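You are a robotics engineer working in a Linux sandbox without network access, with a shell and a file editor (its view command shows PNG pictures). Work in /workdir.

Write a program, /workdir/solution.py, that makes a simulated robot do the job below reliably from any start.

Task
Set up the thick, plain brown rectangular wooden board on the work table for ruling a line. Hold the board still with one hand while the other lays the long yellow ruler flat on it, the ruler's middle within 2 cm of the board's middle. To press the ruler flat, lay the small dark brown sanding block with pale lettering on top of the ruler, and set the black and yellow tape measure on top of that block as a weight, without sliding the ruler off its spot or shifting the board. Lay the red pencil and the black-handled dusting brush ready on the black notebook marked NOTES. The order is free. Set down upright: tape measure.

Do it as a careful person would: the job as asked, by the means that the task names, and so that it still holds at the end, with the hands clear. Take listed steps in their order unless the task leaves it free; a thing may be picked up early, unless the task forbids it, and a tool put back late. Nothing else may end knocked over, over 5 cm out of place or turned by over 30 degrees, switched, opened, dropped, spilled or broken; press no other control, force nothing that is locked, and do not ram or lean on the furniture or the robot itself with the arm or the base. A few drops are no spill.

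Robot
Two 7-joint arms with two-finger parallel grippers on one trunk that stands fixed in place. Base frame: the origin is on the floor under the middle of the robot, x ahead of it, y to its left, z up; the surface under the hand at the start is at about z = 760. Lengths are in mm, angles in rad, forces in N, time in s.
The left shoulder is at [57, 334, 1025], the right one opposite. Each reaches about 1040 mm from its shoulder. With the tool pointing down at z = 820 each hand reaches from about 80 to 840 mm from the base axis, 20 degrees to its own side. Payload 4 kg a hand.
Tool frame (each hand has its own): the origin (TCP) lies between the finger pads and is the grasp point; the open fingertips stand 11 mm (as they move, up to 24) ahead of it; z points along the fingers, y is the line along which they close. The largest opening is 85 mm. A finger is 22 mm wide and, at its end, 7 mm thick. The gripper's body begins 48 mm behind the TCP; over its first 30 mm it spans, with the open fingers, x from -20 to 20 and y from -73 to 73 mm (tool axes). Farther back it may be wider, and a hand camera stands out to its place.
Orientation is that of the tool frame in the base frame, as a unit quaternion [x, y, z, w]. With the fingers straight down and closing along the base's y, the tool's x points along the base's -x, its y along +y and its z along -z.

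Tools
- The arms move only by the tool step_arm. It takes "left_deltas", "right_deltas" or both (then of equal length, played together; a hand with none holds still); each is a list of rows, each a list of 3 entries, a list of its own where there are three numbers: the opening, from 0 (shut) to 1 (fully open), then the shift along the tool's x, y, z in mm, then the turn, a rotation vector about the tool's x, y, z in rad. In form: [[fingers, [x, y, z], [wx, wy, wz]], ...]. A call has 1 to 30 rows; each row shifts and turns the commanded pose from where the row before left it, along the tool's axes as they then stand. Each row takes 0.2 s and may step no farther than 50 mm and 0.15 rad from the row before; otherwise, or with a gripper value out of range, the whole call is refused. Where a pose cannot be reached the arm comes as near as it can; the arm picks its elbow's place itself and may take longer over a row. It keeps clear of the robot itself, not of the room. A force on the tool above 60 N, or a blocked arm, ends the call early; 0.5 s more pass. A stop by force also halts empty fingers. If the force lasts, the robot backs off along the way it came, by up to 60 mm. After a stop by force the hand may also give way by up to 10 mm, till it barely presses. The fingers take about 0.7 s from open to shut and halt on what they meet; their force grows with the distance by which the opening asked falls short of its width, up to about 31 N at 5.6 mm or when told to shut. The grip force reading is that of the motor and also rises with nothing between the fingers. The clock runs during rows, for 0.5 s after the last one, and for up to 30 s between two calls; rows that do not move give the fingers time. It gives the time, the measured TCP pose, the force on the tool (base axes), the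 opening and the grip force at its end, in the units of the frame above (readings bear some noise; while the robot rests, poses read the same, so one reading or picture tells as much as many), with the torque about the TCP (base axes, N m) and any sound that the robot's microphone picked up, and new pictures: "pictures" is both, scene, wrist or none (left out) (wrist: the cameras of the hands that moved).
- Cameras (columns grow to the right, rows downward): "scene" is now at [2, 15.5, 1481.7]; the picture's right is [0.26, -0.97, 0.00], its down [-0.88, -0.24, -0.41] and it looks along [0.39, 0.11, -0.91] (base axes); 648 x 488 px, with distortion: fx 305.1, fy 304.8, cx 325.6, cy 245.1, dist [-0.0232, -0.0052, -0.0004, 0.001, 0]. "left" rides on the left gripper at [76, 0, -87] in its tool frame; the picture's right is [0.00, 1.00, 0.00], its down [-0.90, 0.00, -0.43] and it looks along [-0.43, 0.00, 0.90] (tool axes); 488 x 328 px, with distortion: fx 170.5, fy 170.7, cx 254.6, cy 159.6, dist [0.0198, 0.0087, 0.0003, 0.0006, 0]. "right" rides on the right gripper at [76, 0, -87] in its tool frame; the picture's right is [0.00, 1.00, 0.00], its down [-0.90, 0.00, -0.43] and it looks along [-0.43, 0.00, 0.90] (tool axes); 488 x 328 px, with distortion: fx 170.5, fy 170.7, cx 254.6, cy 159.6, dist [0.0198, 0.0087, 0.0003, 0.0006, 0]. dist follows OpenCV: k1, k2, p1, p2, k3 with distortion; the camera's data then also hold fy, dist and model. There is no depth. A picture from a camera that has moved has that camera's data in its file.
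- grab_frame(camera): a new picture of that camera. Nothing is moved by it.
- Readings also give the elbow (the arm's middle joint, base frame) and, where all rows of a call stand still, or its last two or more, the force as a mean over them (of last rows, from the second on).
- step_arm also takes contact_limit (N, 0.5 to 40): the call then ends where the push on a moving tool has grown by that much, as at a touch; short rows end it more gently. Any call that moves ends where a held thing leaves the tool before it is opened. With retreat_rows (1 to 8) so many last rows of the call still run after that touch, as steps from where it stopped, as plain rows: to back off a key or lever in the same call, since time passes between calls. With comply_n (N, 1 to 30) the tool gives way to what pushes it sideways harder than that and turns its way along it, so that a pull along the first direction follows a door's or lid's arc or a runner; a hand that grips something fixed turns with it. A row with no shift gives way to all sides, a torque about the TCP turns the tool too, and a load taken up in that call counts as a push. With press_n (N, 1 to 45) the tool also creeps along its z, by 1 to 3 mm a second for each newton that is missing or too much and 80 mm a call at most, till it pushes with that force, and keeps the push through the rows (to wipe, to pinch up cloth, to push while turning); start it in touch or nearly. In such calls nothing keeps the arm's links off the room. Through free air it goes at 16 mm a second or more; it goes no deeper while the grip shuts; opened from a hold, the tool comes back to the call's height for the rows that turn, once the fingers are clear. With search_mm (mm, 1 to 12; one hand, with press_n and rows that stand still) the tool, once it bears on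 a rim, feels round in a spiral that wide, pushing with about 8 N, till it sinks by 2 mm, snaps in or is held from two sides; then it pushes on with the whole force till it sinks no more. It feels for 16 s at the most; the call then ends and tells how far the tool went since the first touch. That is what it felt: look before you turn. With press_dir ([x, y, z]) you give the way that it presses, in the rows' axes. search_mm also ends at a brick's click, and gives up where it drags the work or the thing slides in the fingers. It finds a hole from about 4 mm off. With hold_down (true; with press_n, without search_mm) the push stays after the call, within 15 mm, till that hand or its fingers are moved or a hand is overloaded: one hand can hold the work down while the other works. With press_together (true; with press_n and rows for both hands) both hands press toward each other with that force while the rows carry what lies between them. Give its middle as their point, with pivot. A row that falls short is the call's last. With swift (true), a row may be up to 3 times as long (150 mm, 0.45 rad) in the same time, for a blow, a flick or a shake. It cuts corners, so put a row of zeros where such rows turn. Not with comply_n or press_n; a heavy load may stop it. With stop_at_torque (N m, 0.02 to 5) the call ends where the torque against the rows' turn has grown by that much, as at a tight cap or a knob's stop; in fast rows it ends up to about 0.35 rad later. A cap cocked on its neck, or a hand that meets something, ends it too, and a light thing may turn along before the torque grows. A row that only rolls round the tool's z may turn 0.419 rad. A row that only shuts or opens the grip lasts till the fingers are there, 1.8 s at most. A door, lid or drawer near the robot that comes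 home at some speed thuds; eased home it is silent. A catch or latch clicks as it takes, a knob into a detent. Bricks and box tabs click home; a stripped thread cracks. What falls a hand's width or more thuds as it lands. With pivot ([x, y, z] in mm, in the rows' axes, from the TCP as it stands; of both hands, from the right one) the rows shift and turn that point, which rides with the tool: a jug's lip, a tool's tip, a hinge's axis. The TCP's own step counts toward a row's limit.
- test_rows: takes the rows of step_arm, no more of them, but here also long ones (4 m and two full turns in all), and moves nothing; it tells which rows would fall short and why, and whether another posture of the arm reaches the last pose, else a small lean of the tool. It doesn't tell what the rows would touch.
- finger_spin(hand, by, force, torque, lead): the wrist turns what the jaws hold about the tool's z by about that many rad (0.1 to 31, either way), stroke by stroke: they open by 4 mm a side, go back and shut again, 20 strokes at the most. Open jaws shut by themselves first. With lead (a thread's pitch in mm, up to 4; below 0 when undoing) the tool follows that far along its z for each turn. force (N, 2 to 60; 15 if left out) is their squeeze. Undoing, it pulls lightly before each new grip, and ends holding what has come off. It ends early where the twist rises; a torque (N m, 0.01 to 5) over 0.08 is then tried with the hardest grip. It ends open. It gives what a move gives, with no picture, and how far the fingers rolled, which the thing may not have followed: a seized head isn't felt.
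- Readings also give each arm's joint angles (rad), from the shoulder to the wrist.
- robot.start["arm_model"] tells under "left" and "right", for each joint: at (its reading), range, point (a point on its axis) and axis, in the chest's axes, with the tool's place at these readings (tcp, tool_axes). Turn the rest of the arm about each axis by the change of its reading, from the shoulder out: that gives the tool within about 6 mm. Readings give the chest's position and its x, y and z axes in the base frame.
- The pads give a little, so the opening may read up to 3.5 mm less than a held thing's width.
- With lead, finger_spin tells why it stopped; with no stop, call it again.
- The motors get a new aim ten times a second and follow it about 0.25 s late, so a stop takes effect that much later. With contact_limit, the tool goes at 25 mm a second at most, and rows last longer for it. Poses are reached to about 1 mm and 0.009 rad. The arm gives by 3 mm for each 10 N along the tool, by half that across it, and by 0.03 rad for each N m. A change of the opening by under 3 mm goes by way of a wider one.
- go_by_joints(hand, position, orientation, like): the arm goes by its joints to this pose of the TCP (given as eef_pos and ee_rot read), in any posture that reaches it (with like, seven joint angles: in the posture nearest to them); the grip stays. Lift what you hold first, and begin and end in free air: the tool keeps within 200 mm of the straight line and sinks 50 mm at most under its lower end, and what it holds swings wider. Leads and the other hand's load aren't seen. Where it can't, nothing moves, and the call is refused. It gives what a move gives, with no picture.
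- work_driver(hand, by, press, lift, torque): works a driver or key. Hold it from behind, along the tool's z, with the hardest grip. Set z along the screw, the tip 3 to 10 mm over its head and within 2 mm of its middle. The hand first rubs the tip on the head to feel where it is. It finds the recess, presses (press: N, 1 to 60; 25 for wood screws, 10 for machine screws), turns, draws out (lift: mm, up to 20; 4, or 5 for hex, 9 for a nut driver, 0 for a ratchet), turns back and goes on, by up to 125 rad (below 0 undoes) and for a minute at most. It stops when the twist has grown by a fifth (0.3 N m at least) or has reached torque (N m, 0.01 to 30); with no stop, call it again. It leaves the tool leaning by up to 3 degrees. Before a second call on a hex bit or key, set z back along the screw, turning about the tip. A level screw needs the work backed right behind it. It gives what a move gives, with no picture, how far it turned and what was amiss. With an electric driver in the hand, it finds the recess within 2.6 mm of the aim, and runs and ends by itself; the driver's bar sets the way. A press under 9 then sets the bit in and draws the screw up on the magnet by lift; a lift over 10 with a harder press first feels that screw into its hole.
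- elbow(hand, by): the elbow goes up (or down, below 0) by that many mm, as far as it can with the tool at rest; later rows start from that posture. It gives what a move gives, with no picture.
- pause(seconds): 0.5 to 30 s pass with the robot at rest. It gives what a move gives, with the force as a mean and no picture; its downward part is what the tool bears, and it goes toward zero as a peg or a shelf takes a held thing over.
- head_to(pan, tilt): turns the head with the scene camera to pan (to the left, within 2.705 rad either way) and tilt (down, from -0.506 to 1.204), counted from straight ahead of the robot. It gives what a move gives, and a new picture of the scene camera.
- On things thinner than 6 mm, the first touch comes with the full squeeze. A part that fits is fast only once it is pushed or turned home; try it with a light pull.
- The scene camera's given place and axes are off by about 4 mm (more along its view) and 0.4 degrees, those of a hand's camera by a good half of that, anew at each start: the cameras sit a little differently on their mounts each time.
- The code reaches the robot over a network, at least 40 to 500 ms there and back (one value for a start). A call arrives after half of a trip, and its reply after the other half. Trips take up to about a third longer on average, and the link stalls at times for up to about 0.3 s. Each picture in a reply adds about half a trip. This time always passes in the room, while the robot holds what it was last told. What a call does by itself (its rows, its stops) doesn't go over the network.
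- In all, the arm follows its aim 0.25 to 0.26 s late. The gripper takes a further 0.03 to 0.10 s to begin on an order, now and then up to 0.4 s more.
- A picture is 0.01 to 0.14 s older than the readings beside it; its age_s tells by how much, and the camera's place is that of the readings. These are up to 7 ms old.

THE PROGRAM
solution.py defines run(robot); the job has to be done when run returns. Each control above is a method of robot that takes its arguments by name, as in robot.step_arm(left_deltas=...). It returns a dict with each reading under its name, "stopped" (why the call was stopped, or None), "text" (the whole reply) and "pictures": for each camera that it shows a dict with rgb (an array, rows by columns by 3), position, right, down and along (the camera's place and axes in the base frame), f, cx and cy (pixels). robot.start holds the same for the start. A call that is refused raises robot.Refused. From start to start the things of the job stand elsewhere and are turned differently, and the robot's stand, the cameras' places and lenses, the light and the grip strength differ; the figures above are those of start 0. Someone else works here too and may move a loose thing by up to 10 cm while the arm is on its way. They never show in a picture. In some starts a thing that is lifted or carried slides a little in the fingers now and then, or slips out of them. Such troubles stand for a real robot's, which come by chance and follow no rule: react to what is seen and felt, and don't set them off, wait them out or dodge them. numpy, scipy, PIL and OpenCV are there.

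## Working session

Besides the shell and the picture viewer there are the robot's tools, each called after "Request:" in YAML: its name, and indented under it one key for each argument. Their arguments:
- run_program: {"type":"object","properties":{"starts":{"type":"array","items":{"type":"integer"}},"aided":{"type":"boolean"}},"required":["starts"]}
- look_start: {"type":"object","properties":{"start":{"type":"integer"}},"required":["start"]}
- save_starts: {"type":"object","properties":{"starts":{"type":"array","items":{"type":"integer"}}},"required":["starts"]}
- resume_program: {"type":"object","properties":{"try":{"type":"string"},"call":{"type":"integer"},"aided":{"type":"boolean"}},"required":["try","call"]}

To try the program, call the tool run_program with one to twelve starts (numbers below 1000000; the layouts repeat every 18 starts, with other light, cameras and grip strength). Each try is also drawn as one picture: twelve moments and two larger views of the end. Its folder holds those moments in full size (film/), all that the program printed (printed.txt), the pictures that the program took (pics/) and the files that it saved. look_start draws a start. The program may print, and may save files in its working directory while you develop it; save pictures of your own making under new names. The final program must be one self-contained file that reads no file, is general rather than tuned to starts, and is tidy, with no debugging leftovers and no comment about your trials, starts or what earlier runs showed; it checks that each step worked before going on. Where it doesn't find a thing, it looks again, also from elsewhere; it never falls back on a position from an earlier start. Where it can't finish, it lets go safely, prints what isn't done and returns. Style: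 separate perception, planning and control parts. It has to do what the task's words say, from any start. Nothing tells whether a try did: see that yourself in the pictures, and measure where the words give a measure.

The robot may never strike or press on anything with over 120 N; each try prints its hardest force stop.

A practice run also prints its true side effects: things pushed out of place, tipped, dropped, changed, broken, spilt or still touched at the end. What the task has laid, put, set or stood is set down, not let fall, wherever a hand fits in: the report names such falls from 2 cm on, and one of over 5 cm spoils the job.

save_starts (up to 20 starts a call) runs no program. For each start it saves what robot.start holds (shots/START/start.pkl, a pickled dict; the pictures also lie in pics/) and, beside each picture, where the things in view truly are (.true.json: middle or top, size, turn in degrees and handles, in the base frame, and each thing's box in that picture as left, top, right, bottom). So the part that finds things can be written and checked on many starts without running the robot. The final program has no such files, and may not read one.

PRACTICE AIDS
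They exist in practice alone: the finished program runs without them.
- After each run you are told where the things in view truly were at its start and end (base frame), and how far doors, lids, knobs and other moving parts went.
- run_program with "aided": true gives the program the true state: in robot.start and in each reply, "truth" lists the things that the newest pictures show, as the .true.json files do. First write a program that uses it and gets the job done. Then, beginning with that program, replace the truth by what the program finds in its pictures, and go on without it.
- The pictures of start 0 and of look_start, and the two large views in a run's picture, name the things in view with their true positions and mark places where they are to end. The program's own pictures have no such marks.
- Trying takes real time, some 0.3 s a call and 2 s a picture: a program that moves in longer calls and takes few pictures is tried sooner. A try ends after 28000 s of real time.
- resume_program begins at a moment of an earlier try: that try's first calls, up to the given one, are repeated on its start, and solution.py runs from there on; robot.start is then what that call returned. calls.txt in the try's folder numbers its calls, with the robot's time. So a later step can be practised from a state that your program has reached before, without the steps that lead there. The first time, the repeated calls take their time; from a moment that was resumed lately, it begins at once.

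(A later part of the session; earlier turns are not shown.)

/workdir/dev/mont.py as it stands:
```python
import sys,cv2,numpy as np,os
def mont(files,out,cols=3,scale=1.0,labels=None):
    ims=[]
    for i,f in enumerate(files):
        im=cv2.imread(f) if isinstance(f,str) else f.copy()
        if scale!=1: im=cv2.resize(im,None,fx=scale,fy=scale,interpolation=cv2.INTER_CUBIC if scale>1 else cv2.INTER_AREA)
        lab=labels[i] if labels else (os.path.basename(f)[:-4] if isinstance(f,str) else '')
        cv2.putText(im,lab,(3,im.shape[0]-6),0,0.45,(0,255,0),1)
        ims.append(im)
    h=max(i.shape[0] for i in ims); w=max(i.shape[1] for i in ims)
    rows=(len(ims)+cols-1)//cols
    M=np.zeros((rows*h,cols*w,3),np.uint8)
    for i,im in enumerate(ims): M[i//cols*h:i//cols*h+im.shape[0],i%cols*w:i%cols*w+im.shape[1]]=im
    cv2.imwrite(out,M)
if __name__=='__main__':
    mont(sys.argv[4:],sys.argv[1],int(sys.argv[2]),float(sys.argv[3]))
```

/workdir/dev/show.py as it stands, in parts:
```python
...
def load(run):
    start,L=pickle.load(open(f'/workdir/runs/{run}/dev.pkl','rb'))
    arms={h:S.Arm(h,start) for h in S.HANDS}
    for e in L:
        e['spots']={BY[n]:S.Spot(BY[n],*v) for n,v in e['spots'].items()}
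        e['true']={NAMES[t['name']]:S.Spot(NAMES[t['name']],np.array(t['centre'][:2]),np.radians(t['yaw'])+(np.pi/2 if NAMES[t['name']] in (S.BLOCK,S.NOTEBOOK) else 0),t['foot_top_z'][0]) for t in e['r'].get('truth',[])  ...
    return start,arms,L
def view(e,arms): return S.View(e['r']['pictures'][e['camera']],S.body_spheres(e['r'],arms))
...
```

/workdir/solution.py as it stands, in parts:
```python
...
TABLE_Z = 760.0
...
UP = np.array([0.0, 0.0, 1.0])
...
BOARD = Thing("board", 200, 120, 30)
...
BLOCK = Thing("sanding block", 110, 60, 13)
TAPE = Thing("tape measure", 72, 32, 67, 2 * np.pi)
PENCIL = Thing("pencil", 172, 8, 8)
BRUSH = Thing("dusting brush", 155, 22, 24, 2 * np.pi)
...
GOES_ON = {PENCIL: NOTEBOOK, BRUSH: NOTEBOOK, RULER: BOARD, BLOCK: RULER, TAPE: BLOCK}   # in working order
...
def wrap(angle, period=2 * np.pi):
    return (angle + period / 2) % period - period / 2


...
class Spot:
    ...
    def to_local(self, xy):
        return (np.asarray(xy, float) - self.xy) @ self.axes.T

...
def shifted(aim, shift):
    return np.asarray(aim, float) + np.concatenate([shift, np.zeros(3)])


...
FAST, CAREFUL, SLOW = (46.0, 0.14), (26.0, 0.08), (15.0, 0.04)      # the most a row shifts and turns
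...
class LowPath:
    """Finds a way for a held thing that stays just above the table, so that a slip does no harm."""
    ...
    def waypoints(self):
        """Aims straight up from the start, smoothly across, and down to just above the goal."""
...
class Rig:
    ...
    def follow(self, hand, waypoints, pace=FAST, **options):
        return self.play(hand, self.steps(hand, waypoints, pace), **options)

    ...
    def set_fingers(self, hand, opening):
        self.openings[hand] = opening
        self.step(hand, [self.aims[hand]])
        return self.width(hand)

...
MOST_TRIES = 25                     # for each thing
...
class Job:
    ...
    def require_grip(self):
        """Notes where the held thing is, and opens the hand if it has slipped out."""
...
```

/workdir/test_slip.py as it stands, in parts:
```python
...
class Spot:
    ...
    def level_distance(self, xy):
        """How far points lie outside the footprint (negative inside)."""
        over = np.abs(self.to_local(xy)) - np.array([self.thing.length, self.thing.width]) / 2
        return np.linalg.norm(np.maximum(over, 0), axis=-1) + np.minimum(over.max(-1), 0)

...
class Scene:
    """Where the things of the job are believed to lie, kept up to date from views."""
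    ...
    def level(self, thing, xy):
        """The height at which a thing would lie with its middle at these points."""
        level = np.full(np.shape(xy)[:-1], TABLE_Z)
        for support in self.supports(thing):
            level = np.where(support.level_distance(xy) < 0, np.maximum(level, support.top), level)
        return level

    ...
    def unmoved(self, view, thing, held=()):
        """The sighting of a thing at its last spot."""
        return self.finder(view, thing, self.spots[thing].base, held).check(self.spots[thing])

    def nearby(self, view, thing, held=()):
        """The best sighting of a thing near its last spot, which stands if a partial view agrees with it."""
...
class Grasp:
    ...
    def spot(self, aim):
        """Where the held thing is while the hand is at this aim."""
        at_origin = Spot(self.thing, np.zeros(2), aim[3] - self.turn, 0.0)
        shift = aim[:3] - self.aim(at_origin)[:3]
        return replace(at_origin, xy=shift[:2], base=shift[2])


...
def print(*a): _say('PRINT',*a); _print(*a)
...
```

```bash
cd /workdir; ls runs | tail -12; sed -n 1,110p runs/038_start307/log.txt | cut -c1-190 | tail -75
```

```text
036_start1017
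036_start1018
036_start1019
037_start1012
038_start300
038_start301
038_start302
038_start303
038_start304
038_start305
038_start306
038_start307
[ 100.7 #39] path 960 top 54
[ 111.7 #42] pic 8 right
[ 111.7 #42]   inhand [-3.  -0.5] -8.1 tilt 0
[ 111.7 #42]   near board [469. 112.] 95 z760 sc 0.58 seen 0.29 fit 1.12 ERR [2.1 0. ] -1 dz 0 tilt 0
[ 115.8 #44] touch right 8.3 [ 0.79  0.17 -0.   -0.    0.  ]
[ 117.0 #45] fingers right 76 -> 76.1 0.0
[ 120.3 #48] pic 9 right
[ 120.3 #48]   near board [469. 112.] 95 z760 sc 0.85 seen 0.75 fit 1.04 ERR [2.1 0. ] -1 dz 0 tilt 0
[ 120.3 #48]   near ruler [468. 114.] 95 z790 sc 0.79 seen 0.65 fit 1.07 ERR [-3.4  0.2] -0 dz 0 tilt 0
[ 120.3 #48]   near sandin [468. 115.] 95 z793 sc 0.98 seen 1.00 fit 0.98 ERR [2.7 0.9] 0 dz 0 tilt 0
[ 120.3 #48] PLAN tape measure 0.3 right [0. 0. 0. 0.] to [468. 115.] 275 806.0 hold None
[ 125.5 #50] pic 10 right
[ 125.5 #50]   near tape m [342. 212.] 195 z760 sc 0.96 seen 1.00 fit 0.96 ERR [-5. -2.] 1 dz 0 tilt 1
[ 129.2 #52] pic 11 right
[ 129.2 #52]   near tape m [339. 212.] 193 z760 sc 0.91 seen 1.00 fit 0.91 ERR [-1.4 -2.8] -1 dz 0 tilt 1
[ 135.8 #54] fingers right 0 -> 32.1 28.8
[ 135.8 #54] path 290 top 84
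[ 135.8 #54] PRINT TEST drop at -21 from the edge, height 84
[ 142.8 #56] fingers right 0 -> 35.0 29.1
[ 143.6 #58] pic 12 right
[ 143.6 #58]   inhand [0.4 8. ] -41.7 tilt 19
[ 143.6 #58]   near board [469. 112.] 95 z760 sc 0.61 seen 0.44 fit 0.89 ERR [2.1 0. ] -1 dz 0 tilt 0
[ 143.6 #58] PRINT Setback: the sanding block has moved.
[ 143.6 #58] PUT_ASIDE
[ 143.6 #58] path 290 top 84
[ 153.9 #61] touch right 1.1 [-0.6  0.3 -0.   0.  -0. ]
[ 155.0 #62] fingers right 48 -> 48.7 0.1
[ 158.3 #64] FIND tape measure
[ 159.8 #66] pic 13 right
[ 159.8 #66]   near tape m [602. -92.] 226 z760 sc 0.90 seen 1.00 fit 0.90 ERR [-4.  -2.7] -0 dz 0 tilt 1
[ 159.8 #66] FIND board
[ 164.1 #68] pic 14 right
[ 164.1 #68]   near board [469. 112.] 95 z760 sc 0.71 seen 0.67 fit 0.89 ERR [2.1 0. ] -1 dz 0 tilt 0
[ 164.1 #68]   near ruler [484. 114.] 95 z790 sc 0.84 seen 0.73 fit 1.06 ERR [-1.8  2.6] -0 dz 0 tilt 0
[ 164.1 #68]   near sandin [529. 115.] 95 z760 sc 0.63 seen 0.38 fit 1.10 ERR [1.  7.6] 3 dz 0 tilt 61
[ 164.1 #68] FIND sanding block
[ 166.4 #70] pic 15 right
[ 166.4 #70]   near sandin [530. 115.] 94 z760 sc 0.64 seen 0.38 fit 1.11 ERR [1.  7.2] 2 dz 0 tilt 61
[ 172.7 #73] pic 16 scene
[ 172.7 #73]   any  sandin [1074. -155.] 113 z760 sc 0.68 seen 1.00 fit 0.68 ERR [-287.2 -527.4] 21 dz 0 tilt 61
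[ 179.4 #75] pic 17 right
[ 179.4 #75]   near sandin [1048. -180.] 66 z760 sc 0.50 seen 1.00 fit 0.50 ERR [-311.4 -500.3] -26 dz 0 tilt 61
[ 186.6 #78] pic 18 scene
[ 186.6 #78]   any  sandin [1043. -122.] 6 z760 sc 0.56 seen 1.00 fit 0.56 ERR [-253.2 -497.9] -86 dz 0 tilt 61
[ 193.6 #80] pic 19 right
[ 193.6 #80]   near sandin [1000. -176.] 94 z760 sc 0.53 seen 1.00 fit 0.53 ERR [-305.7 -453. ] 2 dz 0 tilt 61
[ 201.5 #83] pic 20 scene
[ 201.5 #83]   any  sandin [ 554. -225.] 13 z773 sc 0.50 seen 1.00 fit 0.50 ERR [-339.4   -4.9] -79 dz 13 tilt 61
[ 206.9 #85] pic 21 right
[ 206.9 #85]   near sandin [ 570. -193.] 8 z760 sc 0.51 seen 1.00 fit 0.51 ERR [-308.1  -22.5] -84 dz 0 tilt 61
[ 213.1 #88] pic 22 scene
[ 213.1 #88]   any  sandin [ 875. -523.] 155 z760 sc 0.61 seen 1.00 fit 0.61 ERR [-648.2 -315.5] 63 dz 0 tilt 61
[ 218.7 #90] pic 23 right
[ 218.7 #90]   near sandin [1024. -557.] 7 z760 sc 0.62 seen 0.61 fit 0.76 ERR [-687.1 -463.6] -85 dz 0 tilt 61
[ 225.7 #91] PLAN ruler 5.4 right [ 3.14 -0.48  0.    0.  ] to [469. 112.] 95 790.0 hold [413.59 197.13 814.84   3.67   0.     0.45]
[ 230.3 #93] pic 24 left
[ 230.3 #93]   near board [471. 111.] 96 z760 sc 0.82 seen 0.79 fit 0.96 ERR [ 1.1 -2.1] -0 dz 0 tilt 0
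[ 238.9 #96] touch left -1.5 [ 0.74  0.61  0.   -0.   -0.  ]
[ 241.2 #97] bearing 10.3
[ 247.4 #99] pic 25 right
[ 247.4 #99]   near board [471. 111.] 96 z760 sc 0.77 seen 0.72 fit 0.95 ERR [ 1.1 -2.1] -0 dz 0 tilt 0
[ 249.0 #101] pic 26 right
[ 249.0 #101]   near ruler [480. 115.] 95 z790 sc 0.99 seen 1.00 fit 0.99 ERR [-3.5 -1.8] -0 dz 0 tilt 0
[ 251.3 #103] pic 27 right
[ 251.3 #103]   near ruler [480. 115.] 95 z790 sc 0.81 seen 0.67 fit 1.08 ERR [-3.5 -1.8] -0 dz 0 tilt 0
[ 256.5 #105] touch right -0.3 [ 0.12 -0.2   0.   -0.   -0.  ]
[ 259.1 #107] fingers right 0 -> 34.0 28.2
[ 259.1 #107] path 25 top 45
[ 260.8 #108] bearing 11.5
[ 265.4 #110] touch right 0.0 [-0.26 -0.32  0.    0.   -0.  ]
[ 266.5 #111] fingers right 44 -> 43.9 0.1
[ 270.5 #114] pic 28 right
[ 270.5 #114]   near board [471. 111.] 96 z760 sc 0.75 seen 0.69 fit 0.94 ERR [ 1.1 -2.1] -0 dz 0 tilt 0
[ 270.5 #114]   near ruler [470. 110.] 96 z790 sc 0.99 seen 0.98 fit 1.00 ERR [-3.  -0.6] -0 dz 0 tilt 0
[ 279.1 #116] PRINT Setback: there is no way to move the sanding block.
```

```bash
cd /workdir; cat dev/ev_near.py; cat dev/crops.py; cat dev/show.py; cat dev/build.sh; ls dev
```

```text
"""ev_near.py part: the candidates of every recorded `nearby`, with the truth, for comparing rules."""
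import sys,glob,re,os; sys.path[:0]=['/workdir/dev']
os.environ['OMP_NUM_THREADS']='1'
from show import *
cv2.setNumThreads(1)
part=int(sys.argv[1]); out=[]
SHORT={t.name[:6]:t for t in S.LOOKS}
for f in sorted(glob.glob('/workdir/runs/*/dev.pkl'))[::-1][part::2]:
    run=f.split('/')[-2]
    try: start,arms,L=load(run)
    except Exception as ex: print(run,ex); continue
    pic=None
    for line in open(f.replace('dev.pkl','log.txt')):
        m=re.search(r'\] pic (\d+) ',line)
        if m: pic=int(m.group(1)); v=None; continue
        m=re.search(r'\]   near (.{5,6}?) \[',line)
        if not m or pic is None or pic>=len(L): continue
        thing=SHORT.get(m.group(1).strip()) or SHORT.get(m.group(1)); e=L[pic]
        if thing is None or thing not in e['spots'] or thing not in e['true']: continue
        if v is None:
            v=view(e,arms); sc=S.Scene(); sc.spots=dict(e['spots'])
        held=[sc.spots[BY[e['held']['thing']]]] if e['held'] else []
        old=sc.spots[thing]; fi=sc.finder(v,thing,old.base,held)
        same,adj=fi.check(old),fi.refine(old); found=sc.sightings(v,thing,old.xy,sc.NEARBY,held)
        def rec(s):
            inside=0 if s.spot.base==760 else min([u.level_distance(s.spot.xy) for u in sc.supports(thing) if u.top==s.spot.base],default=99)
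            t=e['true'][thing]
            return dict(score=s.score,seen=s.seen,fit=s.fit,shift=s.spot.shift_from(old),base=s.spot.base,inside=float(inside),err=float(np.linalg.norm(s.spot.xy-t.xy)),dz=s.spot.base-t.base)
        out.append(dict(run=run,pic=pic,thing=thing.name,cam=e['camera'],held=bool(held),same=rec(same),adj=rec(adj),found=[rec(s) for s in found]))
        best=sc.nearby.__func__ and max(found,default=same,key=lambda s:s.score-s.spot.shift_from(old)/5000)
        best=same if same.seen<0.78 and same.fit>min(best.fit,1)-0.06 else best
        if best.seen>0.45 and best.fit>0.76: sc.settle(best.spot)
    pickle.dump(out,open(f'/tmp/near{part}.pkl','wb'))
print('done',len(out))
"""crops.py name run:pic ...: enlarged crops round a thing's true place."""
import sys; sys.path[:0]=['/workdir/dev']
import show, lib as S, numpy as np, cv2
from mont import mont
ims=[]; cache={}
for a in sys.argv[2:]:
    run,i=a.split(':')
    if run not in cache: cache={run:show.load(run)}
    start,arms,L=cache[run]; e=L[int(i)]; v=show.view(e,arms)
    t=[t for t in e['r']['truth'] if t['name']==sys.argv[1]][0]; c=np.array(t['centre']); p=v.project(c); r=70*v.focal_length/((c-v.position)@v.matrix[2])
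    M=np.array([[150/r,0,150-p[0]*150/r],[0,150/r,150-p[1]*150/r]])
    ims.append(cv2.warpAffine(e['r']['pictures'][e['camera']]['rgb'][...,::-1].copy(),M,(300,300),flags=cv2.INTER_CUBIC))
    print(a,{k:t[k] for k in t if k not in('name','box')})
mont(ims,'/workdir/view/a.png',4,1)
"""show.py run pic [pic ...]: pictures of a run with believed (green) and true (red) outlines."""
import sys,pickle; sys.path[:0]=['/workdir/dev']
import lib as S, numpy as np, cv2
from mont import mont
NAMES={'mahogany blank':S.BOARD,'notebook':S.NOTEBOOK,'ruler':S.RULER,'sanding block':S.BLOCK,'tape measure':S.TAPE,'pencil':S.PENCIL,'dusting brush':S.BRUSH}
BY={t.name:t for t in S.LOOKS}
def load(run):
    start,L=pickle.load(open(f'/workdir/runs/{run}/dev.pkl','rb'))
    arms={h:S.Arm(h,start) for h in S.HANDS}
    for e in L:
        e['spots']={BY[n]:S.Spot(BY[n],*v) for n,v in e['spots'].items()}
        e['true']={NAMES[t['name']]:S.Spot(NAMES[t['name']],np.array(t['centre'][:2]),np.radians(t['yaw'])+(np.pi/2 if NAMES[t['name']] in (S.BLOCK,S.NOTEBOOK) else 0),t['foot_top_z'][0]) for t in e['r'].get('truth',[]) if t['name'] in NAMES}
    return start,arms,L
def view(e,arms): return S.View(e['r']['pictures'][e['camera']],S.body_spheres(e['r'],arms))
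def draw(e,arms,extra=(),K=2):
    v=view(e,arms); im=e['r']['pictures'][e['camera']]['rgb'][...,::-1].copy()
    im[np.isnan(v.features[...,0])]//=2
    im=cv2.resize(im,None,fx=K,fy=K)
    for spots,col in ((e['spots'].values(),(0,255,0)),(e['true'].values(),(0,0,255)),(extra,(255,255,0))):
        for s in spots:
            p=np.column_stack([s.outline(step=10),np.full(len(s.outline(step=10)),s.top)])
            if ((p-v.position)@v.matrix[2]).min()>5: cv2.polylines(im,[(v.project(p)*K).round().astype(np.int32)],True,col)
    return im
if __name__=='__main__':
    start,arms,L=load(sys.argv[1]); ims=[draw(L[int(i)],arms) for i in sys.argv[2:]]
    mont(ims,'/workdir/view/a.png',min(len(ims),2),1 if len(ims)==1 else 0.7)
#!/bin/sh
# build.sh [final]
cd /workdir; cat src/p1_model.py src/p2_perception.py src/p3_planning.py src/p4_control.py src/p5_job.py > dev/lib.py
if [ "$1" = final ]; then cp dev/lib.py solution.py; else cat dev/lib.py src/d_tail.py > solution.py; fi
python3 -c "import ast;ast.parse(open('solution.py').read())"
base.py
brief.py
build.sh
cam.py
crops.py
data.py
ed.py
ev_block.py
ev_board.py
ev_held.py
ev_hold.py
ev_mask.py
ev_near.py
ev_path.py
ev_reach.py
ev_scene.py
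ev_tape.py
ev_terrain.py
ev_topple.py
ev_wrist.py
ev_yaw.py
held.py
lib.py
mock.py
mont.py
odd.py
plantest.py
show.py
sum.sh
summ.py
track.py
```

```bash
cd /workdir; cat src/x_drop.py; sed -n 60,72p runs/038_start307/calls.txt | cut -c1-150; grep -l "sandin.*tilt [2-8][0-9]" runs/*/log.txt; grep -h "near sandin.*tilt [1-8][0-9]" runs/*/log.txt | cut -c14-130 | awk '!s[$NF]++' | head -30
```

```text
# ---- experiment: lets each thing go once, part of the way over its destination ----
_DROPPED=[]; _carry=Job.carry
def _dropping(self,target):
    g,rig=self.grasp,self.rig
    if g.thing not in DROP or _DROPPED.count(g.thing)>=DROP[g.thing] or target.base==TABLE_Z: return _carry(self,target)
    _DROPPED.append(g.thing); rng=np.random.default_rng(int(abs(self.robot.start['left_eef_pos'][0]*10))+len(_DROPPED))
    way=LowPath(self.planner,g,rig.aims[g.hand],target,rig.aims.get(self.holder)).waypoints()
    base=self.scene.spots[foundation(g.thing)]
    if g.thing is TAPE: base=self.scene.spots[BLOCK]
    touching=[i for i,w in enumerate(way) if base.level_distance(g.spot(w).outline(step=5)).min()<-4 and base.level_distance(g.spot(w).xy)>(4 if g.thing is TAPE else -25)]
    if not touching: return _carry(self,target)
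    i=min(touching,key=lambda i:abs(base.level_distance(g.spot(way[i]).xy)-OUT)); rig.follow(g.hand,way[:i+1],STYLES[g.thing].pace)
    _say('PRINT DROP',g.thing.name,'middle outside by',base.level_distance(g.spot(way[i]).xy).round())
    rig.set_fingers(g.hand,STYLES[g.thing].opening); rig.follow(g.hand,[shifted(rig.aims[g.hand],70*UP)]); rig.set_fingers(g.hand,0); self.require_grip()
Job.carry=_dropping
60 142.8 s step_arm
61 143.6 s step_arm
62 143.8 s grab_frame
63 149.4 s step_arm
64 150.3 s step_arm
65 153.9 s step_arm
66 155.0 s step_arm
67 156.7 s step_arm
68 158.3 s step_arm
69 158.4 s test_rows
70 159.8 s step_arm
71 160.0 s grab_frame
72 162.1 s test_rows
runs/020_start12/log.txt
runs/022_start12/log.txt
runs/024_start12/log.txt
runs/025_start12/log.txt
runs/026_start208/log.txt
runs/030_start208/log.txt
runs/038_start307/log.txt
   near sandin [490.  77.] 95 z760 sc 0.69 seen 0.68 fit 0.84 ERR [-1.5 -1.3] 17 dz 0 tilt 34
   near sandin [482.  76.] -283 z760 sc 0.71 seen 0.56 fit 1.04 ERR [-4.5  6.9] -1 dz 0 tilt 33
   near sandin [482.  76.] -283 z760 sc 0.73 seen 0.58 fit 1.03 ERR [-4.7  7.9] -1 dz 0 tilt 32
   near sandin [490.  74.] -285 z760 sc 0.66 seen 0.59 fit 0.86 ERR [-5.5  1.7] -3 dz 0 tilt 31
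   near sandin [481.  33.] 75 z760 sc 0.77 seen 0.71 fit 0.97 ERR [-5.   3.5] -3 dz 0 tilt 30
   near sandin [385.  47.] 261 z793 sc 0.54 seen 0.31 fit 0.83 ERR [-1.7  3. ] 1 dz 3 tilt 42
  near sandin [385.  49.] 80 z793 sc 0.59 seen 0.67 fit 0.67 ERR [-3.4 -5.1] -0 dz 3 tilt 39
   near sandin [474. -61.] 187 z773 sc 0.87 seen 0.87 fit 0.96 ERR [1.6 2.7] -0 dz 13 tilt 13
  near sandin [481. -58.] 175 z760 sc 0.82 seen 1.00 fit 0.82 ERR [-0.2  1.3] -1 dz 0 tilt 14
  near sandin [529. 115.] 95 z760 sc 0.63 seen 0.38 fit 1.10 ERR [1.  7.6] 3 dz 0 tilt 61
   near sandin [1044. -533.] 58 z760 sc 0.43 seen 1.00 fit 0.43 ERR [-672.3 -472.3] -35 dz 0 tilt 60
```

```bash
cd /workdir; python3 dev/show.py 038_start307 14 15
```

```text
(no output)
```

View /workdir/view/a.png

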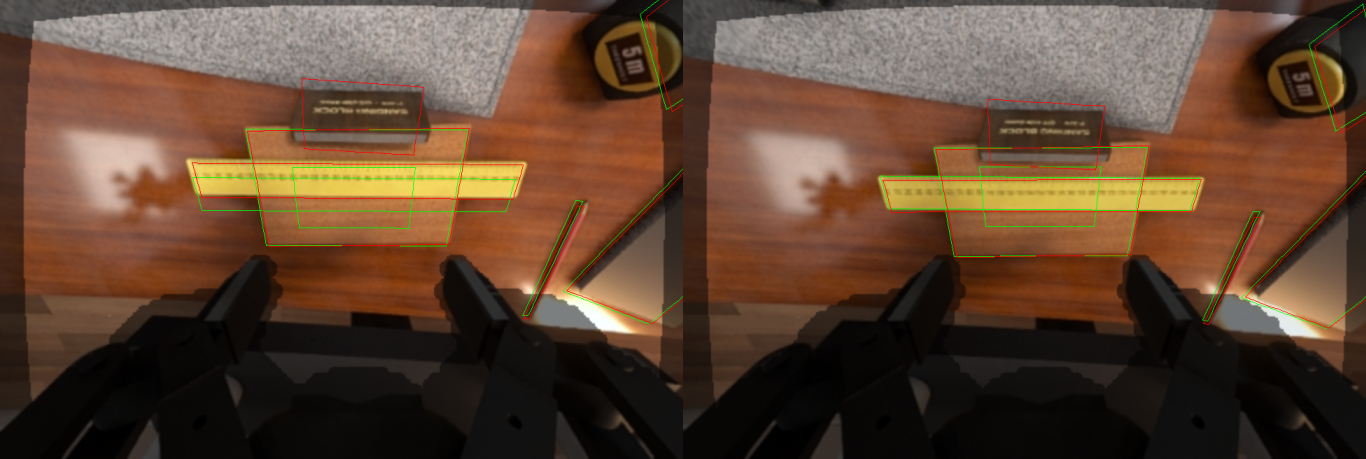

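```bash
cd /workdir; dev/build.sh; cat > dev/ev_phantom.py <<'E'
"""ev_phantom.py part: best block sighting near the board in pictures where the block is elsewhere."""
import sys,glob,re,os; sys.path[:0]=['/workdir/dev']
os.environ['OMP_NUM_THREADS']='1'
from show import *
from dataclasses import replace
cv2.setNumThreads(1)
part=int(sys.argv[1]); out=[]
for f in sorted(glob.glob('/workdir/runs/*/dev.pkl'))[::-1][part::2][:45]:
    run=f.split('/')[-2]
    try: start,arms,L=load(run)
    except Exception as ex: continue
    for i,e in enumerate(L):
        sp=e['spots']
        if e['camera']=='scene' or e['held'] or S.BOARD not in sp or S.BLOCK not in sp or S.BOARD not in e['true']: continue
        b=sp[S.BOARD]; k=e['true'].get(S.BLOCK,sp[S.BLOCK])
        if np.linalg.norm(k.xy-b.xy)<210: continue
        v=view(e,arms); sc=S.Scene(); sc.spots=dict(sp)
        if sc.unmoved(v,S.BOARD).seen<0.6: continue
        sc.spots[S.BLOCK]=replace(k,xy=b.xy,yaw=b.yaw,base=float(sc.level(S.BLOCK,b.xy)))
        s=sc.nearby(v,S.BLOCK)
        print(run,i,f'{s.score:.2f} {s.seen:.2f} {s.fit:.2f} {b.level_distance(s.spot.xy):.0f}',flush=True)
E
(timeout 500 python3 dev/ev_phantom.py 0 > /tmp/ph0.txt &  timeout 500 python3 dev/ev_phantom.py 1 > /tmp/ph1.txt; wait); cat /tmp/ph?.txt | wc -l; cat /tmp/ph?.txt | awk '$4>0.28' | sort -k5 -n -r | head -25
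```

```text
562
021_start110 9 0.57 0.29 1.06 36
026_start206 8 0.57 0.29 1.04 -5
021_start116 8 0.57 0.30 1.01 -1
021_start108 12 0.59 0.35 0.99 1
020_start12 20 0.58 0.33 0.99 -19
026_start202 83 0.60 0.38 0.97 31
026_start204 14 0.61 0.42 0.94 4
027_start202 38 0.57 0.33 0.93 4
022_start12 17 0.59 0.37 0.93 -21
027_start202 16 0.55 0.29 0.92 -29
026_start202 68 0.56 0.32 0.92 32
026_start202 86 0.58 0.36 0.90 32
026_start202 41 0.56 0.32 0.90 32
026_start202 80 0.55 0.29 0.89 32
021_start114 12 0.56 0.33 0.89 4
038_start306 6 0.56 0.34 0.88 -33
027_start202 36 0.56 0.32 0.88 5
026_start202 59 0.54 0.29 0.88 32
026_start202 50 0.56 0.32 0.88 32
017_start1 14 0.56 0.34 0.88 -6
032_start202 9 0.56 0.33 0.87 -13
026_start202 65 0.56 0.33 0.87 70
026_start202 32 0.54 0.29 0.87 32
026_start202 29 0.54 0.29 0.87 33
026_start202 26 0.54 0.29 0.87 33
```

```bash
cd /workdir; cat > src/x_edge.py <<'E'

# ---- practice only: imitates a lost block at the board's edge; pencil, brush and tape are skipped ----
GOES_ON.pop(PENCIL); GOES_ON.pop(BRUSH); GOES_ON.pop(TAPE); MOST_TRIES=9
_carry=Job.carry
def _test_carry(self,target):
    g,rig=self.grasp,self.rig
    if g.thing is not BLOCK or target.base==TABLE_Z or _ST.get('tested'): return _carry(self,target)
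    _ST['tested']=True; hand=g.hand; board=self.scene.spots[BOARD]
    rng=np.random.default_rng(int(abs(self.robot.start['left_eef_pos'][0]*100+self.robot.start['right_eef_pos'][1]*10)))
    way=LowPath(self.planner,g,rig.aims[hand],target).waypoints()
    at=rng.uniform(0,16)
    i=int(np.argmin([abs(board.level_distance(g.spot(a).xy)-at) for a in way]))
    rig.follow(hand,way[:i+1],CAREFUL); s=g.spot(way[i])
    print(f'TEST drop at {board.level_distance(s.xy):.0f} from the edge, local {board.to_local(s.xy).round()}, turn {np.degrees(wrap(s.yaw-board.yaw,np.pi)):.0f}, height {s.base-TABLE_Z:.0f}')
    rig.set_fingers(hand,79); rig.follow(hand,[shifted(rig.aims[hand],40*UP)]); rig.set_fingers(hand,0); self.require_grip()
Job.carry=_test_carry
E
dev/build.sh; cat src/x_edge.py >> solution.py; python3 -c "import ast;ast.parse(open('solution.py').read())"
```

```text
(no output)
```

Request:
run_program:
  starts: [308,309,310,311,312,313]
  aided: true

```text
start 308: the program ran to its end; ended at 221 s after 109 calls; force stops 0; side effects: none; picture: runs/039_start308/film.png
truly, at the start (base frame, mm): ruler middle [306.0, 521.0, 761.0], turned -90.0 degrees; mahogany blank middle [330.0, 80.0, 775.0], turned -90.0 degrees; sanding block middle [785.0, -330.0, 766.0], turned -86.0 degrees; tape measure middle [340.0, 241.0, 793.0], turned -81.0 degrees; pencil middle [201.0, 149.0, 764.0], turned 92.0 degrees; notebook middle [344.0, -209.0, 766.0], turned -55.0 degrees; dusting brush middle [647.0, 107.0, 771.0], turned -15.0 degrees; oil spray button middle [661.0, -200.0, 877.0], slid to -0.0 (shut 0.0, open 5.0); microfibre cloth middle [591.0, -144.0, 778.0], its own corners [[521.0, -85.0, 793.0], [537.0, -217.0, 763.0], [679.0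, -158.0, 777.0], [642.0, -93.0, 786.0]], 43% lying open; fretboard oil bottle middle [661.0, -200.0, 813.0], turned 175.0 degrees; parts box lid middle [710.0, -188.0, 783.0], turned -84.0 degrees; small parts box middle [710.0, -188.0, 770.0], turned -84.0 degrees; long hex key middle [635.0, 283.0, 766.0], turned -67.0 degrees; wrench case lid middle [620.0, 307.0, 765.0], turned to 180.0 degrees (shut 0.0, open 180.0); guitar pick middle [619.0, 314.0, 764.0], turned -85.0 degrees; long hex bit middle [675.0, 280.0, 783.0], turned -90.0 degrees
truly, at the end (base frame, mm): ruler middle [326.0, 80.0, 791.0], turned -91.0 degrees; mahogany blank middle [330.0, 80.0, 775.0], turned -90.0 degrees; sanding block middle [329.0, 77.0, 799.0], turned 1.0 degrees; tape measure middle [416.0, 716.0, 793.0], turned -90.0 degrees; pencil middle [201.0, 149.0, 764.0], turned 92.0 degrees; notebook middle [344.0, -209.0, 766.0], turned -55.0 degrees; dusting brush middle [647.0, 107.0, 771.0], turned -15.0 degrees; bench tuner middle [510.0, 925.0, 777.0], turned -82.0 degrees
truly, parts that move: oil spray button slides from 0 (shut) to 5 (open) mm: -0 at the start, -0 to -0 on the way, -0 at the end; wrench case lid turns from 0 (shut) to 180 (open) degrees: 180 at the start, 180 to 180 on the way, 180 at the end; file case lid turns from 0 (shut) to 180 (open) degrees: 180 at the start, 180 to 180 on the way, 180 at the end; winder chuck turns from 0 (shut) to 360 (open) degrees: -0 at the start, -0 to -0 on the way, -0 at the end; sanitiser lid turns from 0 (shut) to 100 (open) degrees: -0 at the start, -0 to -0 on the way, -0 at the end; sanitiser start button slides from 0 (shut) to 1 (open) mm: -0 at the start, -0 to -0 on the way, -0 at the end; winder trigger slides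 from 0 (shut) to 4 (open) mm: -0 at the start, -0 to -0 on the way, -0 at the end; sixth tuning peg turns from 0 (shut) to 360 (open) degrees: 0 at the start, 0 to 0 on the way, 0 at the end
TEST drop at 8 from the edge, local [-108.  -54.], turn -32, height 54
Setback: the sanding block slipped out of the fingers.
Done.

start 309: the program ran to its end; ended at 413 s after 172 calls; force stops 0; side effects: none; picture: runs/039_start309/film.png
truly, at the start (base frame, mm): ruler middle [276.0, 382.0, 761.0], turned -90.0 degrees; mahogany blank middle [283.0, 84.0, 775.0], turned 1.0 degrees; sanding block middle [785.0, -330.0, 766.0], turned -86.0 degrees; tape measure middle [212.0, 235.0, 793.0], turned 170.0 degrees; pencil middle [275.0, -40.0, 764.0], turned 174.0 degrees; notebook middle [330.0, -205.0, 766.0], turned -77.0 degrees; dusting brush middle [647.0, 107.0, 771.0], turned -15.0 degrees; oil spray button middle [660.0, -200.0, 877.0], slid to -0.0 (shut 0.0, open 5.0); fretboard oil bottle middle [660.0, -200.0, 813.0], turned 175.0 degrees; microfibre cloth middle [591.0, -144.0, 778.0], its own corners [[521.0, -85.0, 793.0], [537.0, -217.0, 763.0], [678.0, -159.0, 777.0], [642.0, -93.0, 786.0]], 43% lying open; parts box lid middle [710.0, -188.0, 783.0], turned -84.0 degrees; file case lid middle [621.0, -12.0, 763.0], turned to 180.0 degrees (shut 0.0, open 180.0); small parts box middle [710.0, -188.0, 770.0], turned -84.0 degrees; long hex key middle [635.0, 283.0, 766.0], turned -67.0 degrees; nut file middle [664.0, -17.0, 766.0], turned -89.0 degrees; wrench case lid middle [620.0, 307.0, 765.0], turned to 180.0 degrees (shut 0.0, open 180.0)
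truly, at the end (base frame, mm): ruler middle [286.0, 86.0, 791.0], turned -178.0 degrees; mahogany blank middle [283.0, 84.0, 775.0], turned 1.0 degrees; sanding block middle [292.0, -16.0, 790.0], turned 94.0 degrees; tape measure middle [368.0, 642.0, 793.0], turned 180.0 degrees; pencil middle [275.0, -40.0, 764.0], turned 174.0 degrees; notebook middle [330.0, -205.0, 766.0], turned -77.0 degrees; dusting brush middle [647.0, 107.0, 771.0], turned -15.0 degrees; bench tuner middle [510.0, 925.0, 777.0], turned -82.0 degrees
truly, parts that move: oil spray button slides from 0 (shut) to 5 (open) mm: -0 at the start, -0 to -0 on the way, -0 at the end; file case lid turns from 0 (shut) to 180 (open) degrees: 180 at the start, 180 to 180 on the way, 180 at the end; wrench case lid turns from 0 (shut) to 180 (open) degrees: 180 at the start, 180 to 180 on the way, 180 at the end; sanitiser lid turns from 0 (shut) to 100 (open) degrees: -0 at the start, -0 to -0 on the way, -0 at the end; winder chuck turns from 0 (shut) to 360 (open) degrees: -0 at the start, -0 to -0 on the way, -0 at the end; sanitiser start button slides from 0 (shut) to 1 (open) mm: -0 at the start, -0 to -0 on the way, -0 at the end; winder trigger slides from 0 (shut) to 4 (open) mm: -0 at the start, -0 to -0 on the way, -0 at the end; sixth tuning peg turns from 0 (shut) to 360 (open) degrees: 0 at the start, 0 to 0 on the way, 0 at the end
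Setback: the ruler slipped out of the fingers.
Setback: the ruler slipped out of the fingers.
TEST drop at 14 from the edge, local [ -4. -74.], turn 1, height 52
Setback: the sanding block slipped out of the fingers.
Setback: there is no way to move the sanding block.
Setback: there is no way to move the sanding block.
Setback: there is no way to move the sanding block.
Setback: there is no way to move the sanding block.
Setback: there is no way to move the sanding block.
Setback: there is no way to move the sanding block.
Setback: there is no way to move the sanding block.
Setback: there is no way to move the sanding block.
Not done: the sanding block is not seen to lie on the ruler.

start 310: the program ran to its end; ended at 239 s after 108 calls; force stops 0; side effects: none; picture: runs/039_start310/film.png
truly, at the start (base frame, mm): ruler middle [289.0, 564.0, 761.0], turned -90.0 degrees; mahogany blank middle [269.0, 179.0, 775.0], turned 7.0 degrees; sanding block middle [785.0, -280.0, 766.0], turned -86.0 degrees; tape measure middle [395.0, 425.0, 793.0], turned -5.0 degrees; pencil middle [381.0, -37.0, 764.0], turned 94.0 degrees; notebook middle [258.0, -150.0, 766.0], turned 13.0 degrees; dusting brush middle [647.0, 157.0, 771.0], turned -15.0 degrees; oil spray button middle [660.0, -150.0, 877.0], slid to -0.0 (shut 0.0, open 5.0); microfibre cloth middle [591.0, -94.0, 778.0], its own corners [[521.0, -35.0, 793.0], [537.0, -167.0, 763.0], [678.0, -109.0, 777.0], [642.0, -43.0, 786.0]], 43% lying open; fretboard oil bottle middle [660.0, -150.0, 813.0], turned 175.0 degrees; winder chuck middle [604.0, 546.0, 785.0], turned to -0.0 degrees (shut 0.0, open 360.0); tuner power button middle [539.0, 943.0, 795.0], slid to -0.0 (shut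 0.0, open 2.0); file case lid middle [621.0, 38.0, 763.0], turned to 180.0 degrees (shut 0.0, open 180.0); grey table runner middle [587.0, 520.0, 761.0], turned -93.0 degrees; bench tuner middle [510.0, 975.0, 777.0], turned -82.0 degrees; parts box lid middle [710.0, -138.0, 783.0], turned -84.0 degrees
truly, at the end (base frame, mm): ruler middle [269.0, 178.0, 791.0], turned -173.0 degrees; mahogany blank middle [269.0, 179.0, 775.0], turned 7.0 degrees; sanding block middle [303.0, 103.0, 790.0], turned -83.0 degrees; tape measure middle [391.0, 827.0, 793.0], turned 0.0 degrees; pencil middle [381.0, -37.0, 764.0], turned 94.0 degrees; notebook middle [258.0, -150.0, 766.0], turned 13.0 degrees; dusting brush middle [647.0, 157.0, 771.0], turned -15.0 degrees; winder chuck middle [604.0, 546.0, 785.0], turned to -0.0 degrees (shut 0.0, open 360.0); grey table runner middle [587.0, 520.0, 761.0], turned -93.0 degrees
truly, parts that move: oil spray button slides from 0 (shut) to 5 (open) mm: -0 at the start, -0 to -0 on the way, -0 at the end; winder chuck turns from 0 (shut) to 360 (open) degrees: -0 at the start, -0 to -0 on the way, -0 at the end; tuner power button slides from 0 (shut) to 2 (open) mm: -0 at the start, -0 to -0 on the way, -0 at the end; file case lid turns from 0 (shut) to 180 (open) degrees: 180 at the start, 180 to 180 on the way, 180 at the end; sanitiser lid turns from 0 (shut) to 100 (open) degrees: -0 at the start, -0 to -0 on the way, -0 at the end; sanitiser start button slides from 0 (shut) to 1 (open) mm: -0 at the start, -0 to -0 on the way, -0 at the end; wrench case lid turns from 0 (shut) to 180 (open) degrees: 180 at the start, 180 to 180 on the way, 180 at the end; capo lever turns from 0 (shut) to 30 (open) degrees: -0 at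 the start, -0 to -0 on the way, -0 at the end
TEST drop at 0 from the edge, local [ 22. -60.], turn -0, height 54
Setback: the sanding block slipped out of the fingers.
Setback: there is no way to move the sanding block.
Setback: there is no way to move the sanding block.
Setback: there is no way to move the sanding block.
Setback: there is no way to move the sanding block.
Setback: there is no way to move the sanding block.
Setback: there is no way to move the sanding block.
Setback: there is no way to move the sanding block.
Setback: there is no way to move the sanding block.
Not done: the sanding block is not seen to lie on the ruler.

start 311: the program ran to its end; ended at 417 s after 184 calls; force stops 0; side effects: none; picture: runs/039_start311/film.png
truly, at the start (base frame, mm): ruler middle [246.0, 437.0, 761.0], turned -90.0 degrees; mahogany blank middle [336.0, 160.0, 775.0], turned -172.0 degrees; sanding block middle [835.0, -280.0, 766.0], turned -86.0 degrees; tape measure middle [450.0, 424.0, 793.0], turned -36.0 degrees; pencil middle [326.0, -71.0, 764.0], turned 78.0 degrees; notebook middle [454.0, -151.0, 766.0], turned -9.0 degrees; dusting brush middle [697.0, 157.0, 771.0], turned -15.0 degrees; long hex key middle [685.0, 333.0, 766.0], turned -67.0 degrees; wrench case lid middle [670.0, 357.0, 765.0], turned to 180.0 degrees (shut 0.0, open 180.0); guitar pick middle [669.0, 364.0, 764.0], turned -85.0 degrees; oil spray button middle [711.0, -150.0, 877.0], slid to -0.0 (shut 0.0, open 5.0); long hex bit middle [725.0, 330.0, 783.0], turned -90.0 degrees; long hex bit middle [733.0, 330.0, 783.0], turned -90.0 degrees; long hex bit middle [741.0, 330.0, 783.0], turned -90.0 degrees; microfibre cloth middle [641.0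, -94.0, 778.0], its own corners [[571.0, -35.0, 793.0], [587.0, -167.0, 763.0], [729.0, -108.0, 777.0], [692.0, -43.0, 786.0]], 43% lying open; sanitiser lid middle [653.0, 474.0, 781.0], turned to -0.0 degrees (shut 0.0, open 100.0)
truly, at the end (base frame, mm): ruler middle [333.0, 167.0, 791.0], turned -172.0 degrees; mahogany blank middle [336.0, 165.0, 775.0], turned -173.0 degrees; sanding block middle [461.0, 30.0, 766.0], turned -83.0 degrees; tape measure middle [454.0, 616.0, 793.0], turned -45.0 degrees; pencil middle [332.0, -85.0, 764.0], turned 69.0 degrees; notebook middle [454.0, -151.0, 766.0], turned -9.0 degrees; dusting brush middle [697.0, 157.0, 771.0], turned -15.0 degrees
truly, parts that move: wrench case lid turns from 0 (shut) to 180 (open) degrees: 180 at the start, 180 to 180 on the way, 180 at the end; oil spray button slides from 0 (shut) to 5 (open) mm: -0 at the start, -0 to -0 on the way, -0 at the end; sanitiser lid turns from 0 (shut) to 100 (open) degrees: -0 at the start, -0 to -0 on the way, -0 at the end; winder chuck turns from 0 (shut) to 360 (open) degrees: -0 at the start, -0 to -0 on the way, -0 at the end; sanitiser start button slides from 0 (shut) to 1 (open) mm: -0 at the start, -0 to -0 on the way, -0 at the end; file case lid turns from 0 (shut) to 180 (open) degrees: 180 at the start, 180 to 180 on the way, 180 at the end; winder trigger slides from 0 (shut) to 4 (open) mm: -0 at the start, -0 to -0 on the way, -0 at the end; sixth tuning peg turns from 0 (shut) to 360 (open) degrees: 0 at the start, 0 to 0 on the way, 0 at the end
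Setback: the ruler has moved.
TEST drop at 9 from the edge, local [-13. -69.], turn 1, height 52
Setback: the sanding block slipped out of the fingers.
Not done: the sanding block is not seen to lie on the ruler.

start 312: the program ran to its end; ended at 498 s after 258 calls; force stops 1, the hardest at 60 N; side effects: stock notebook was pushed out of place; blank was pushed out of place; picture: runs/039_start312/film.png
truly, at the start (base frame, mm): ruler middle [351.0, 556.0, 761.0], turned -90.0 degrees; mahogany blank middle [312.0, 95.0, 775.0], turned 12.0 degrees; sanding block middle [785.0, -280.0, 766.0], turned -86.0 degrees; tape measure middle [331.0, 243.0, 793.0], turned -41.0 degrees; pencil middle [401.0, -13.0, 764.0], turned -179.0 degrees; notebook middle [340.0, -158.0, 766.0], turned -101.0 degrees; dusting brush middle [647.0, 157.0, 771.0], turned -15.0 degrees; oil spray button middle [660.0, -150.0, 877.0], slid to -0.0 (shut 0.0, open 5.0); wrench case lid middle [620.0, 357.0, 765.0], turned to 180.0 degrees (shut 0.0, open 180.0); long hex key middle [635.0, 333.0, 766.0], turned -67.0 degrees; guitar pick middle [619.0, 363.0, 764.0], turned -85.0 degrees; microfibre cloth middle [591.0, -94.0, 778.0], its own corners [[521.0, -35.0, 793.0], [537.0, -167.0, 763.0], [678.0, -109.0, 777.0], [642.0, -43.0, 786.0]], 43% lying open; long hex bit middle [675.0, 330.0, 783.0], turned -90.0 degrees; long hex bit middle [683.0, 330.0, 783.0], turned -90.0 degrees; long hex bit middle [691.0, 330.0, 783.0], turned -90.0 degrees; sanitiser lid middle [604.0, 474.0, 781.0], turned to -0.0 degrees (shut 0.0, open 100.0)
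truly, at the end (base frame, mm): ruler middle [302.0, -17.0, 791.0], turned -42.0 degrees; mahogany blank middle [301.0, -19.0, 775.0], turned -42.0 degrees; sanding block middle [293.0, -113.0, 791.0], turned -122.0 degrees; tape measure middle [538.0, -233.0, 793.0], turned -45.0 degrees; pencil middle [339.0, -136.0, 764.0], turned 170.0 degrees; notebook middle [315.0, -216.0, 766.0], turned -101.0 degrees; dusting brush middle [647.0, 157.0, 771.0], turned -15.0 degrees; winder chuck middle [604.0, 546.0, 785.0], turned to -0.0 degrees (shut 0.0, open 360.0)
truly, parts that move: oil spray button slides from 0 (shut) to 5 (open) mm: -0 at the start, -0 to -0 on the way, -0 at the end; wrench case lid turns from 0 (shut) to 180 (open) degrees: 180 at the start, 180 to 180 on the way, 180 at the end; sanitiser lid turns from 0 (shut) to 100 (open) degrees: -0 at the start, -0 to -0 on the way, -0 at the end; winder chuck turns from 0 (shut) to 360 (open) degrees: -0 at the start, -0 to -0 on the way, -0 at the end; sanitiser start button slides from 0 (shut) to 1 (open) mm: -0 at the start, -0 to -0 on the way, -0 at the end; file case lid turns from 0 (shut) to 180 (open) degrees: 180 at the start, 180 to 180 on the way, 180 at the end; winder trigger slides from 0 (shut) to 4 (open) mm: -0 at the start, -0 to -0 on the way, -0 at the end; sixth tuning peg turns from 0 (shut) to 360 (open) degrees: 0 at the start, 0 to 0 on the way, 0 at the end
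Setback: the tape measure slipped out of the fingers.
Setback: the right hand did not get through.
Setback: the board has moved.
Setback: the ruler has moved.
Setback: the ruler slipped out of the fingers.
TEST drop at 9 from the edge, local [ 69. -69.], turn -0, height 53
Setback: the sanding block slipped out of the fingers.
Setback: the sanding block has moved.
Setback: the fingers met the sanding block.
Setback: the fingers met the sanding block.
Setback: the fingers met the sanding block.
Setback: the fingers met the sanding block.
Setback: the fingers met the sanding block.
Setback: the fingers met the sanding block.
Setback: the fingers met the sanding block.
Not done: the sanding block is not seen to lie on the ruler.

start 313: the program ran to its end; ended at 282 s after 136 calls; force stops 0; side effects: none; picture: runs/039_start313/film.png
truly, at the start (base frame, mm): ruler middle [283.0, 403.0, 761.0], turned -90.0 degrees; mahogany blank middle [330.0, 80.0, 775.0], turned -90.0 degrees; sanding block middle [785.0, -330.0, 766.0], turned -86.0 degrees; tape measure middle [389.0, 353.0, 793.0], turned -156.0 degrees; pencil middle [224.0, -57.0, 764.0], turned 98.0 degrees; notebook middle [370.0, -192.0, 766.0], turned 88.0 degrees; dusting brush middle [647.0, 107.0, 771.0], turned -15.0 degrees; oil spray button middle [660.0, -200.0, 877.0], slid to -0.0 (shut 0.0, open 5.0); wrench case lid middle [620.0, 307.0, 765.0], turned to 180.0 degrees (shut 0.0, open 180.0); long hex key middle [635.0, 283.0, 766.0], turned -67.0 degrees; guitar pick middle [619.0, 313.0, 764.0], turned -85.0 degrees; long hex bit middle [675.0, 280.0, 783.0], turned -90.0 degrees; long hex bit middle [683.0, 280.0, 783.0], turned -90.0 degrees; long hex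 bit middle [691.0, 280.0, 783.0], turned -90.0 degrees; microfibre cloth middle [591.0, -144.0, 778.0], its own corners [[521.0, -85.0, 793.0], [537.0, -217.0, 763.0], [678.0, -159.0, 777.0], [642.0, -93.0, 786.0]], 43% lying open; sanitiser lid middle [604.0, 424.0, 781.0], turned to -0.0 degrees (shut 0.0, open 100.0)
truly, at the end (base frame, mm): ruler middle [327.0, 77.0, 791.0], turned -105.0 degrees; mahogany blank middle [330.0, 80.0, 775.0], turned -90.0 degrees; sanding block middle [325.0, 76.0, 799.0], turned -15.0 degrees; tape measure middle [389.0, 353.0, 793.0], turned -156.0 degrees; pencil middle [224.0, -57.0, 764.0], turned 98.0 degrees; notebook middle [370.0, -192.0, 766.0], turned 88.0 degrees; dusting brush middle [647.0, 107.0, 771.0], turned -15.0 degrees; bench tuner middle [510.0, 925.0, 777.0], turned -82.0 degrees
truly, parts that move: oil spray button slides from 0 (shut) to 5 (open) mm: -0 at the start, -0 to -0 on the way, -0 at the end; wrench case lid turns from 0 (shut) to 180 (open) degrees: 180 at the start, 180 to 180 on the way, 180 at the end; sanitiser lid turns from 0 (shut) to 100 (open) degrees: -0 at the start, -0 to -0 on the way, -0 at the end; winder chuck turns from 0 (shut) to 360 (open) degrees: -0 at the start, -0 to -0 on the way, -0 at the end; file case lid turns from 0 (shut) to 180 (open) degrees: 180 at the start, 180 to 180 on the way, 180 at the end; sanitiser start button slides from 0 (shut) to 1 (open) mm: -0 at the start, -0 to -0 on the way, -0 at the end; sixth tuning peg turns from 0 (shut) to 360 (open) degrees: 0 at the start, 0 to 0 on the way, 0 at the end; fourth tuning peg turns from 0 (shut) to 360 (open) degrees: 0 at the start, 0 to 0 on the way, 0 at the end
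Setback: the ruler slipped out of the fingers.
Setback: the ruler slipped out of the fingers.
TEST drop at 16 from the edge, local [-90. -76.], turn -34, height 51
Setback: the sanding block slipped out of the fingers.
Done.
```

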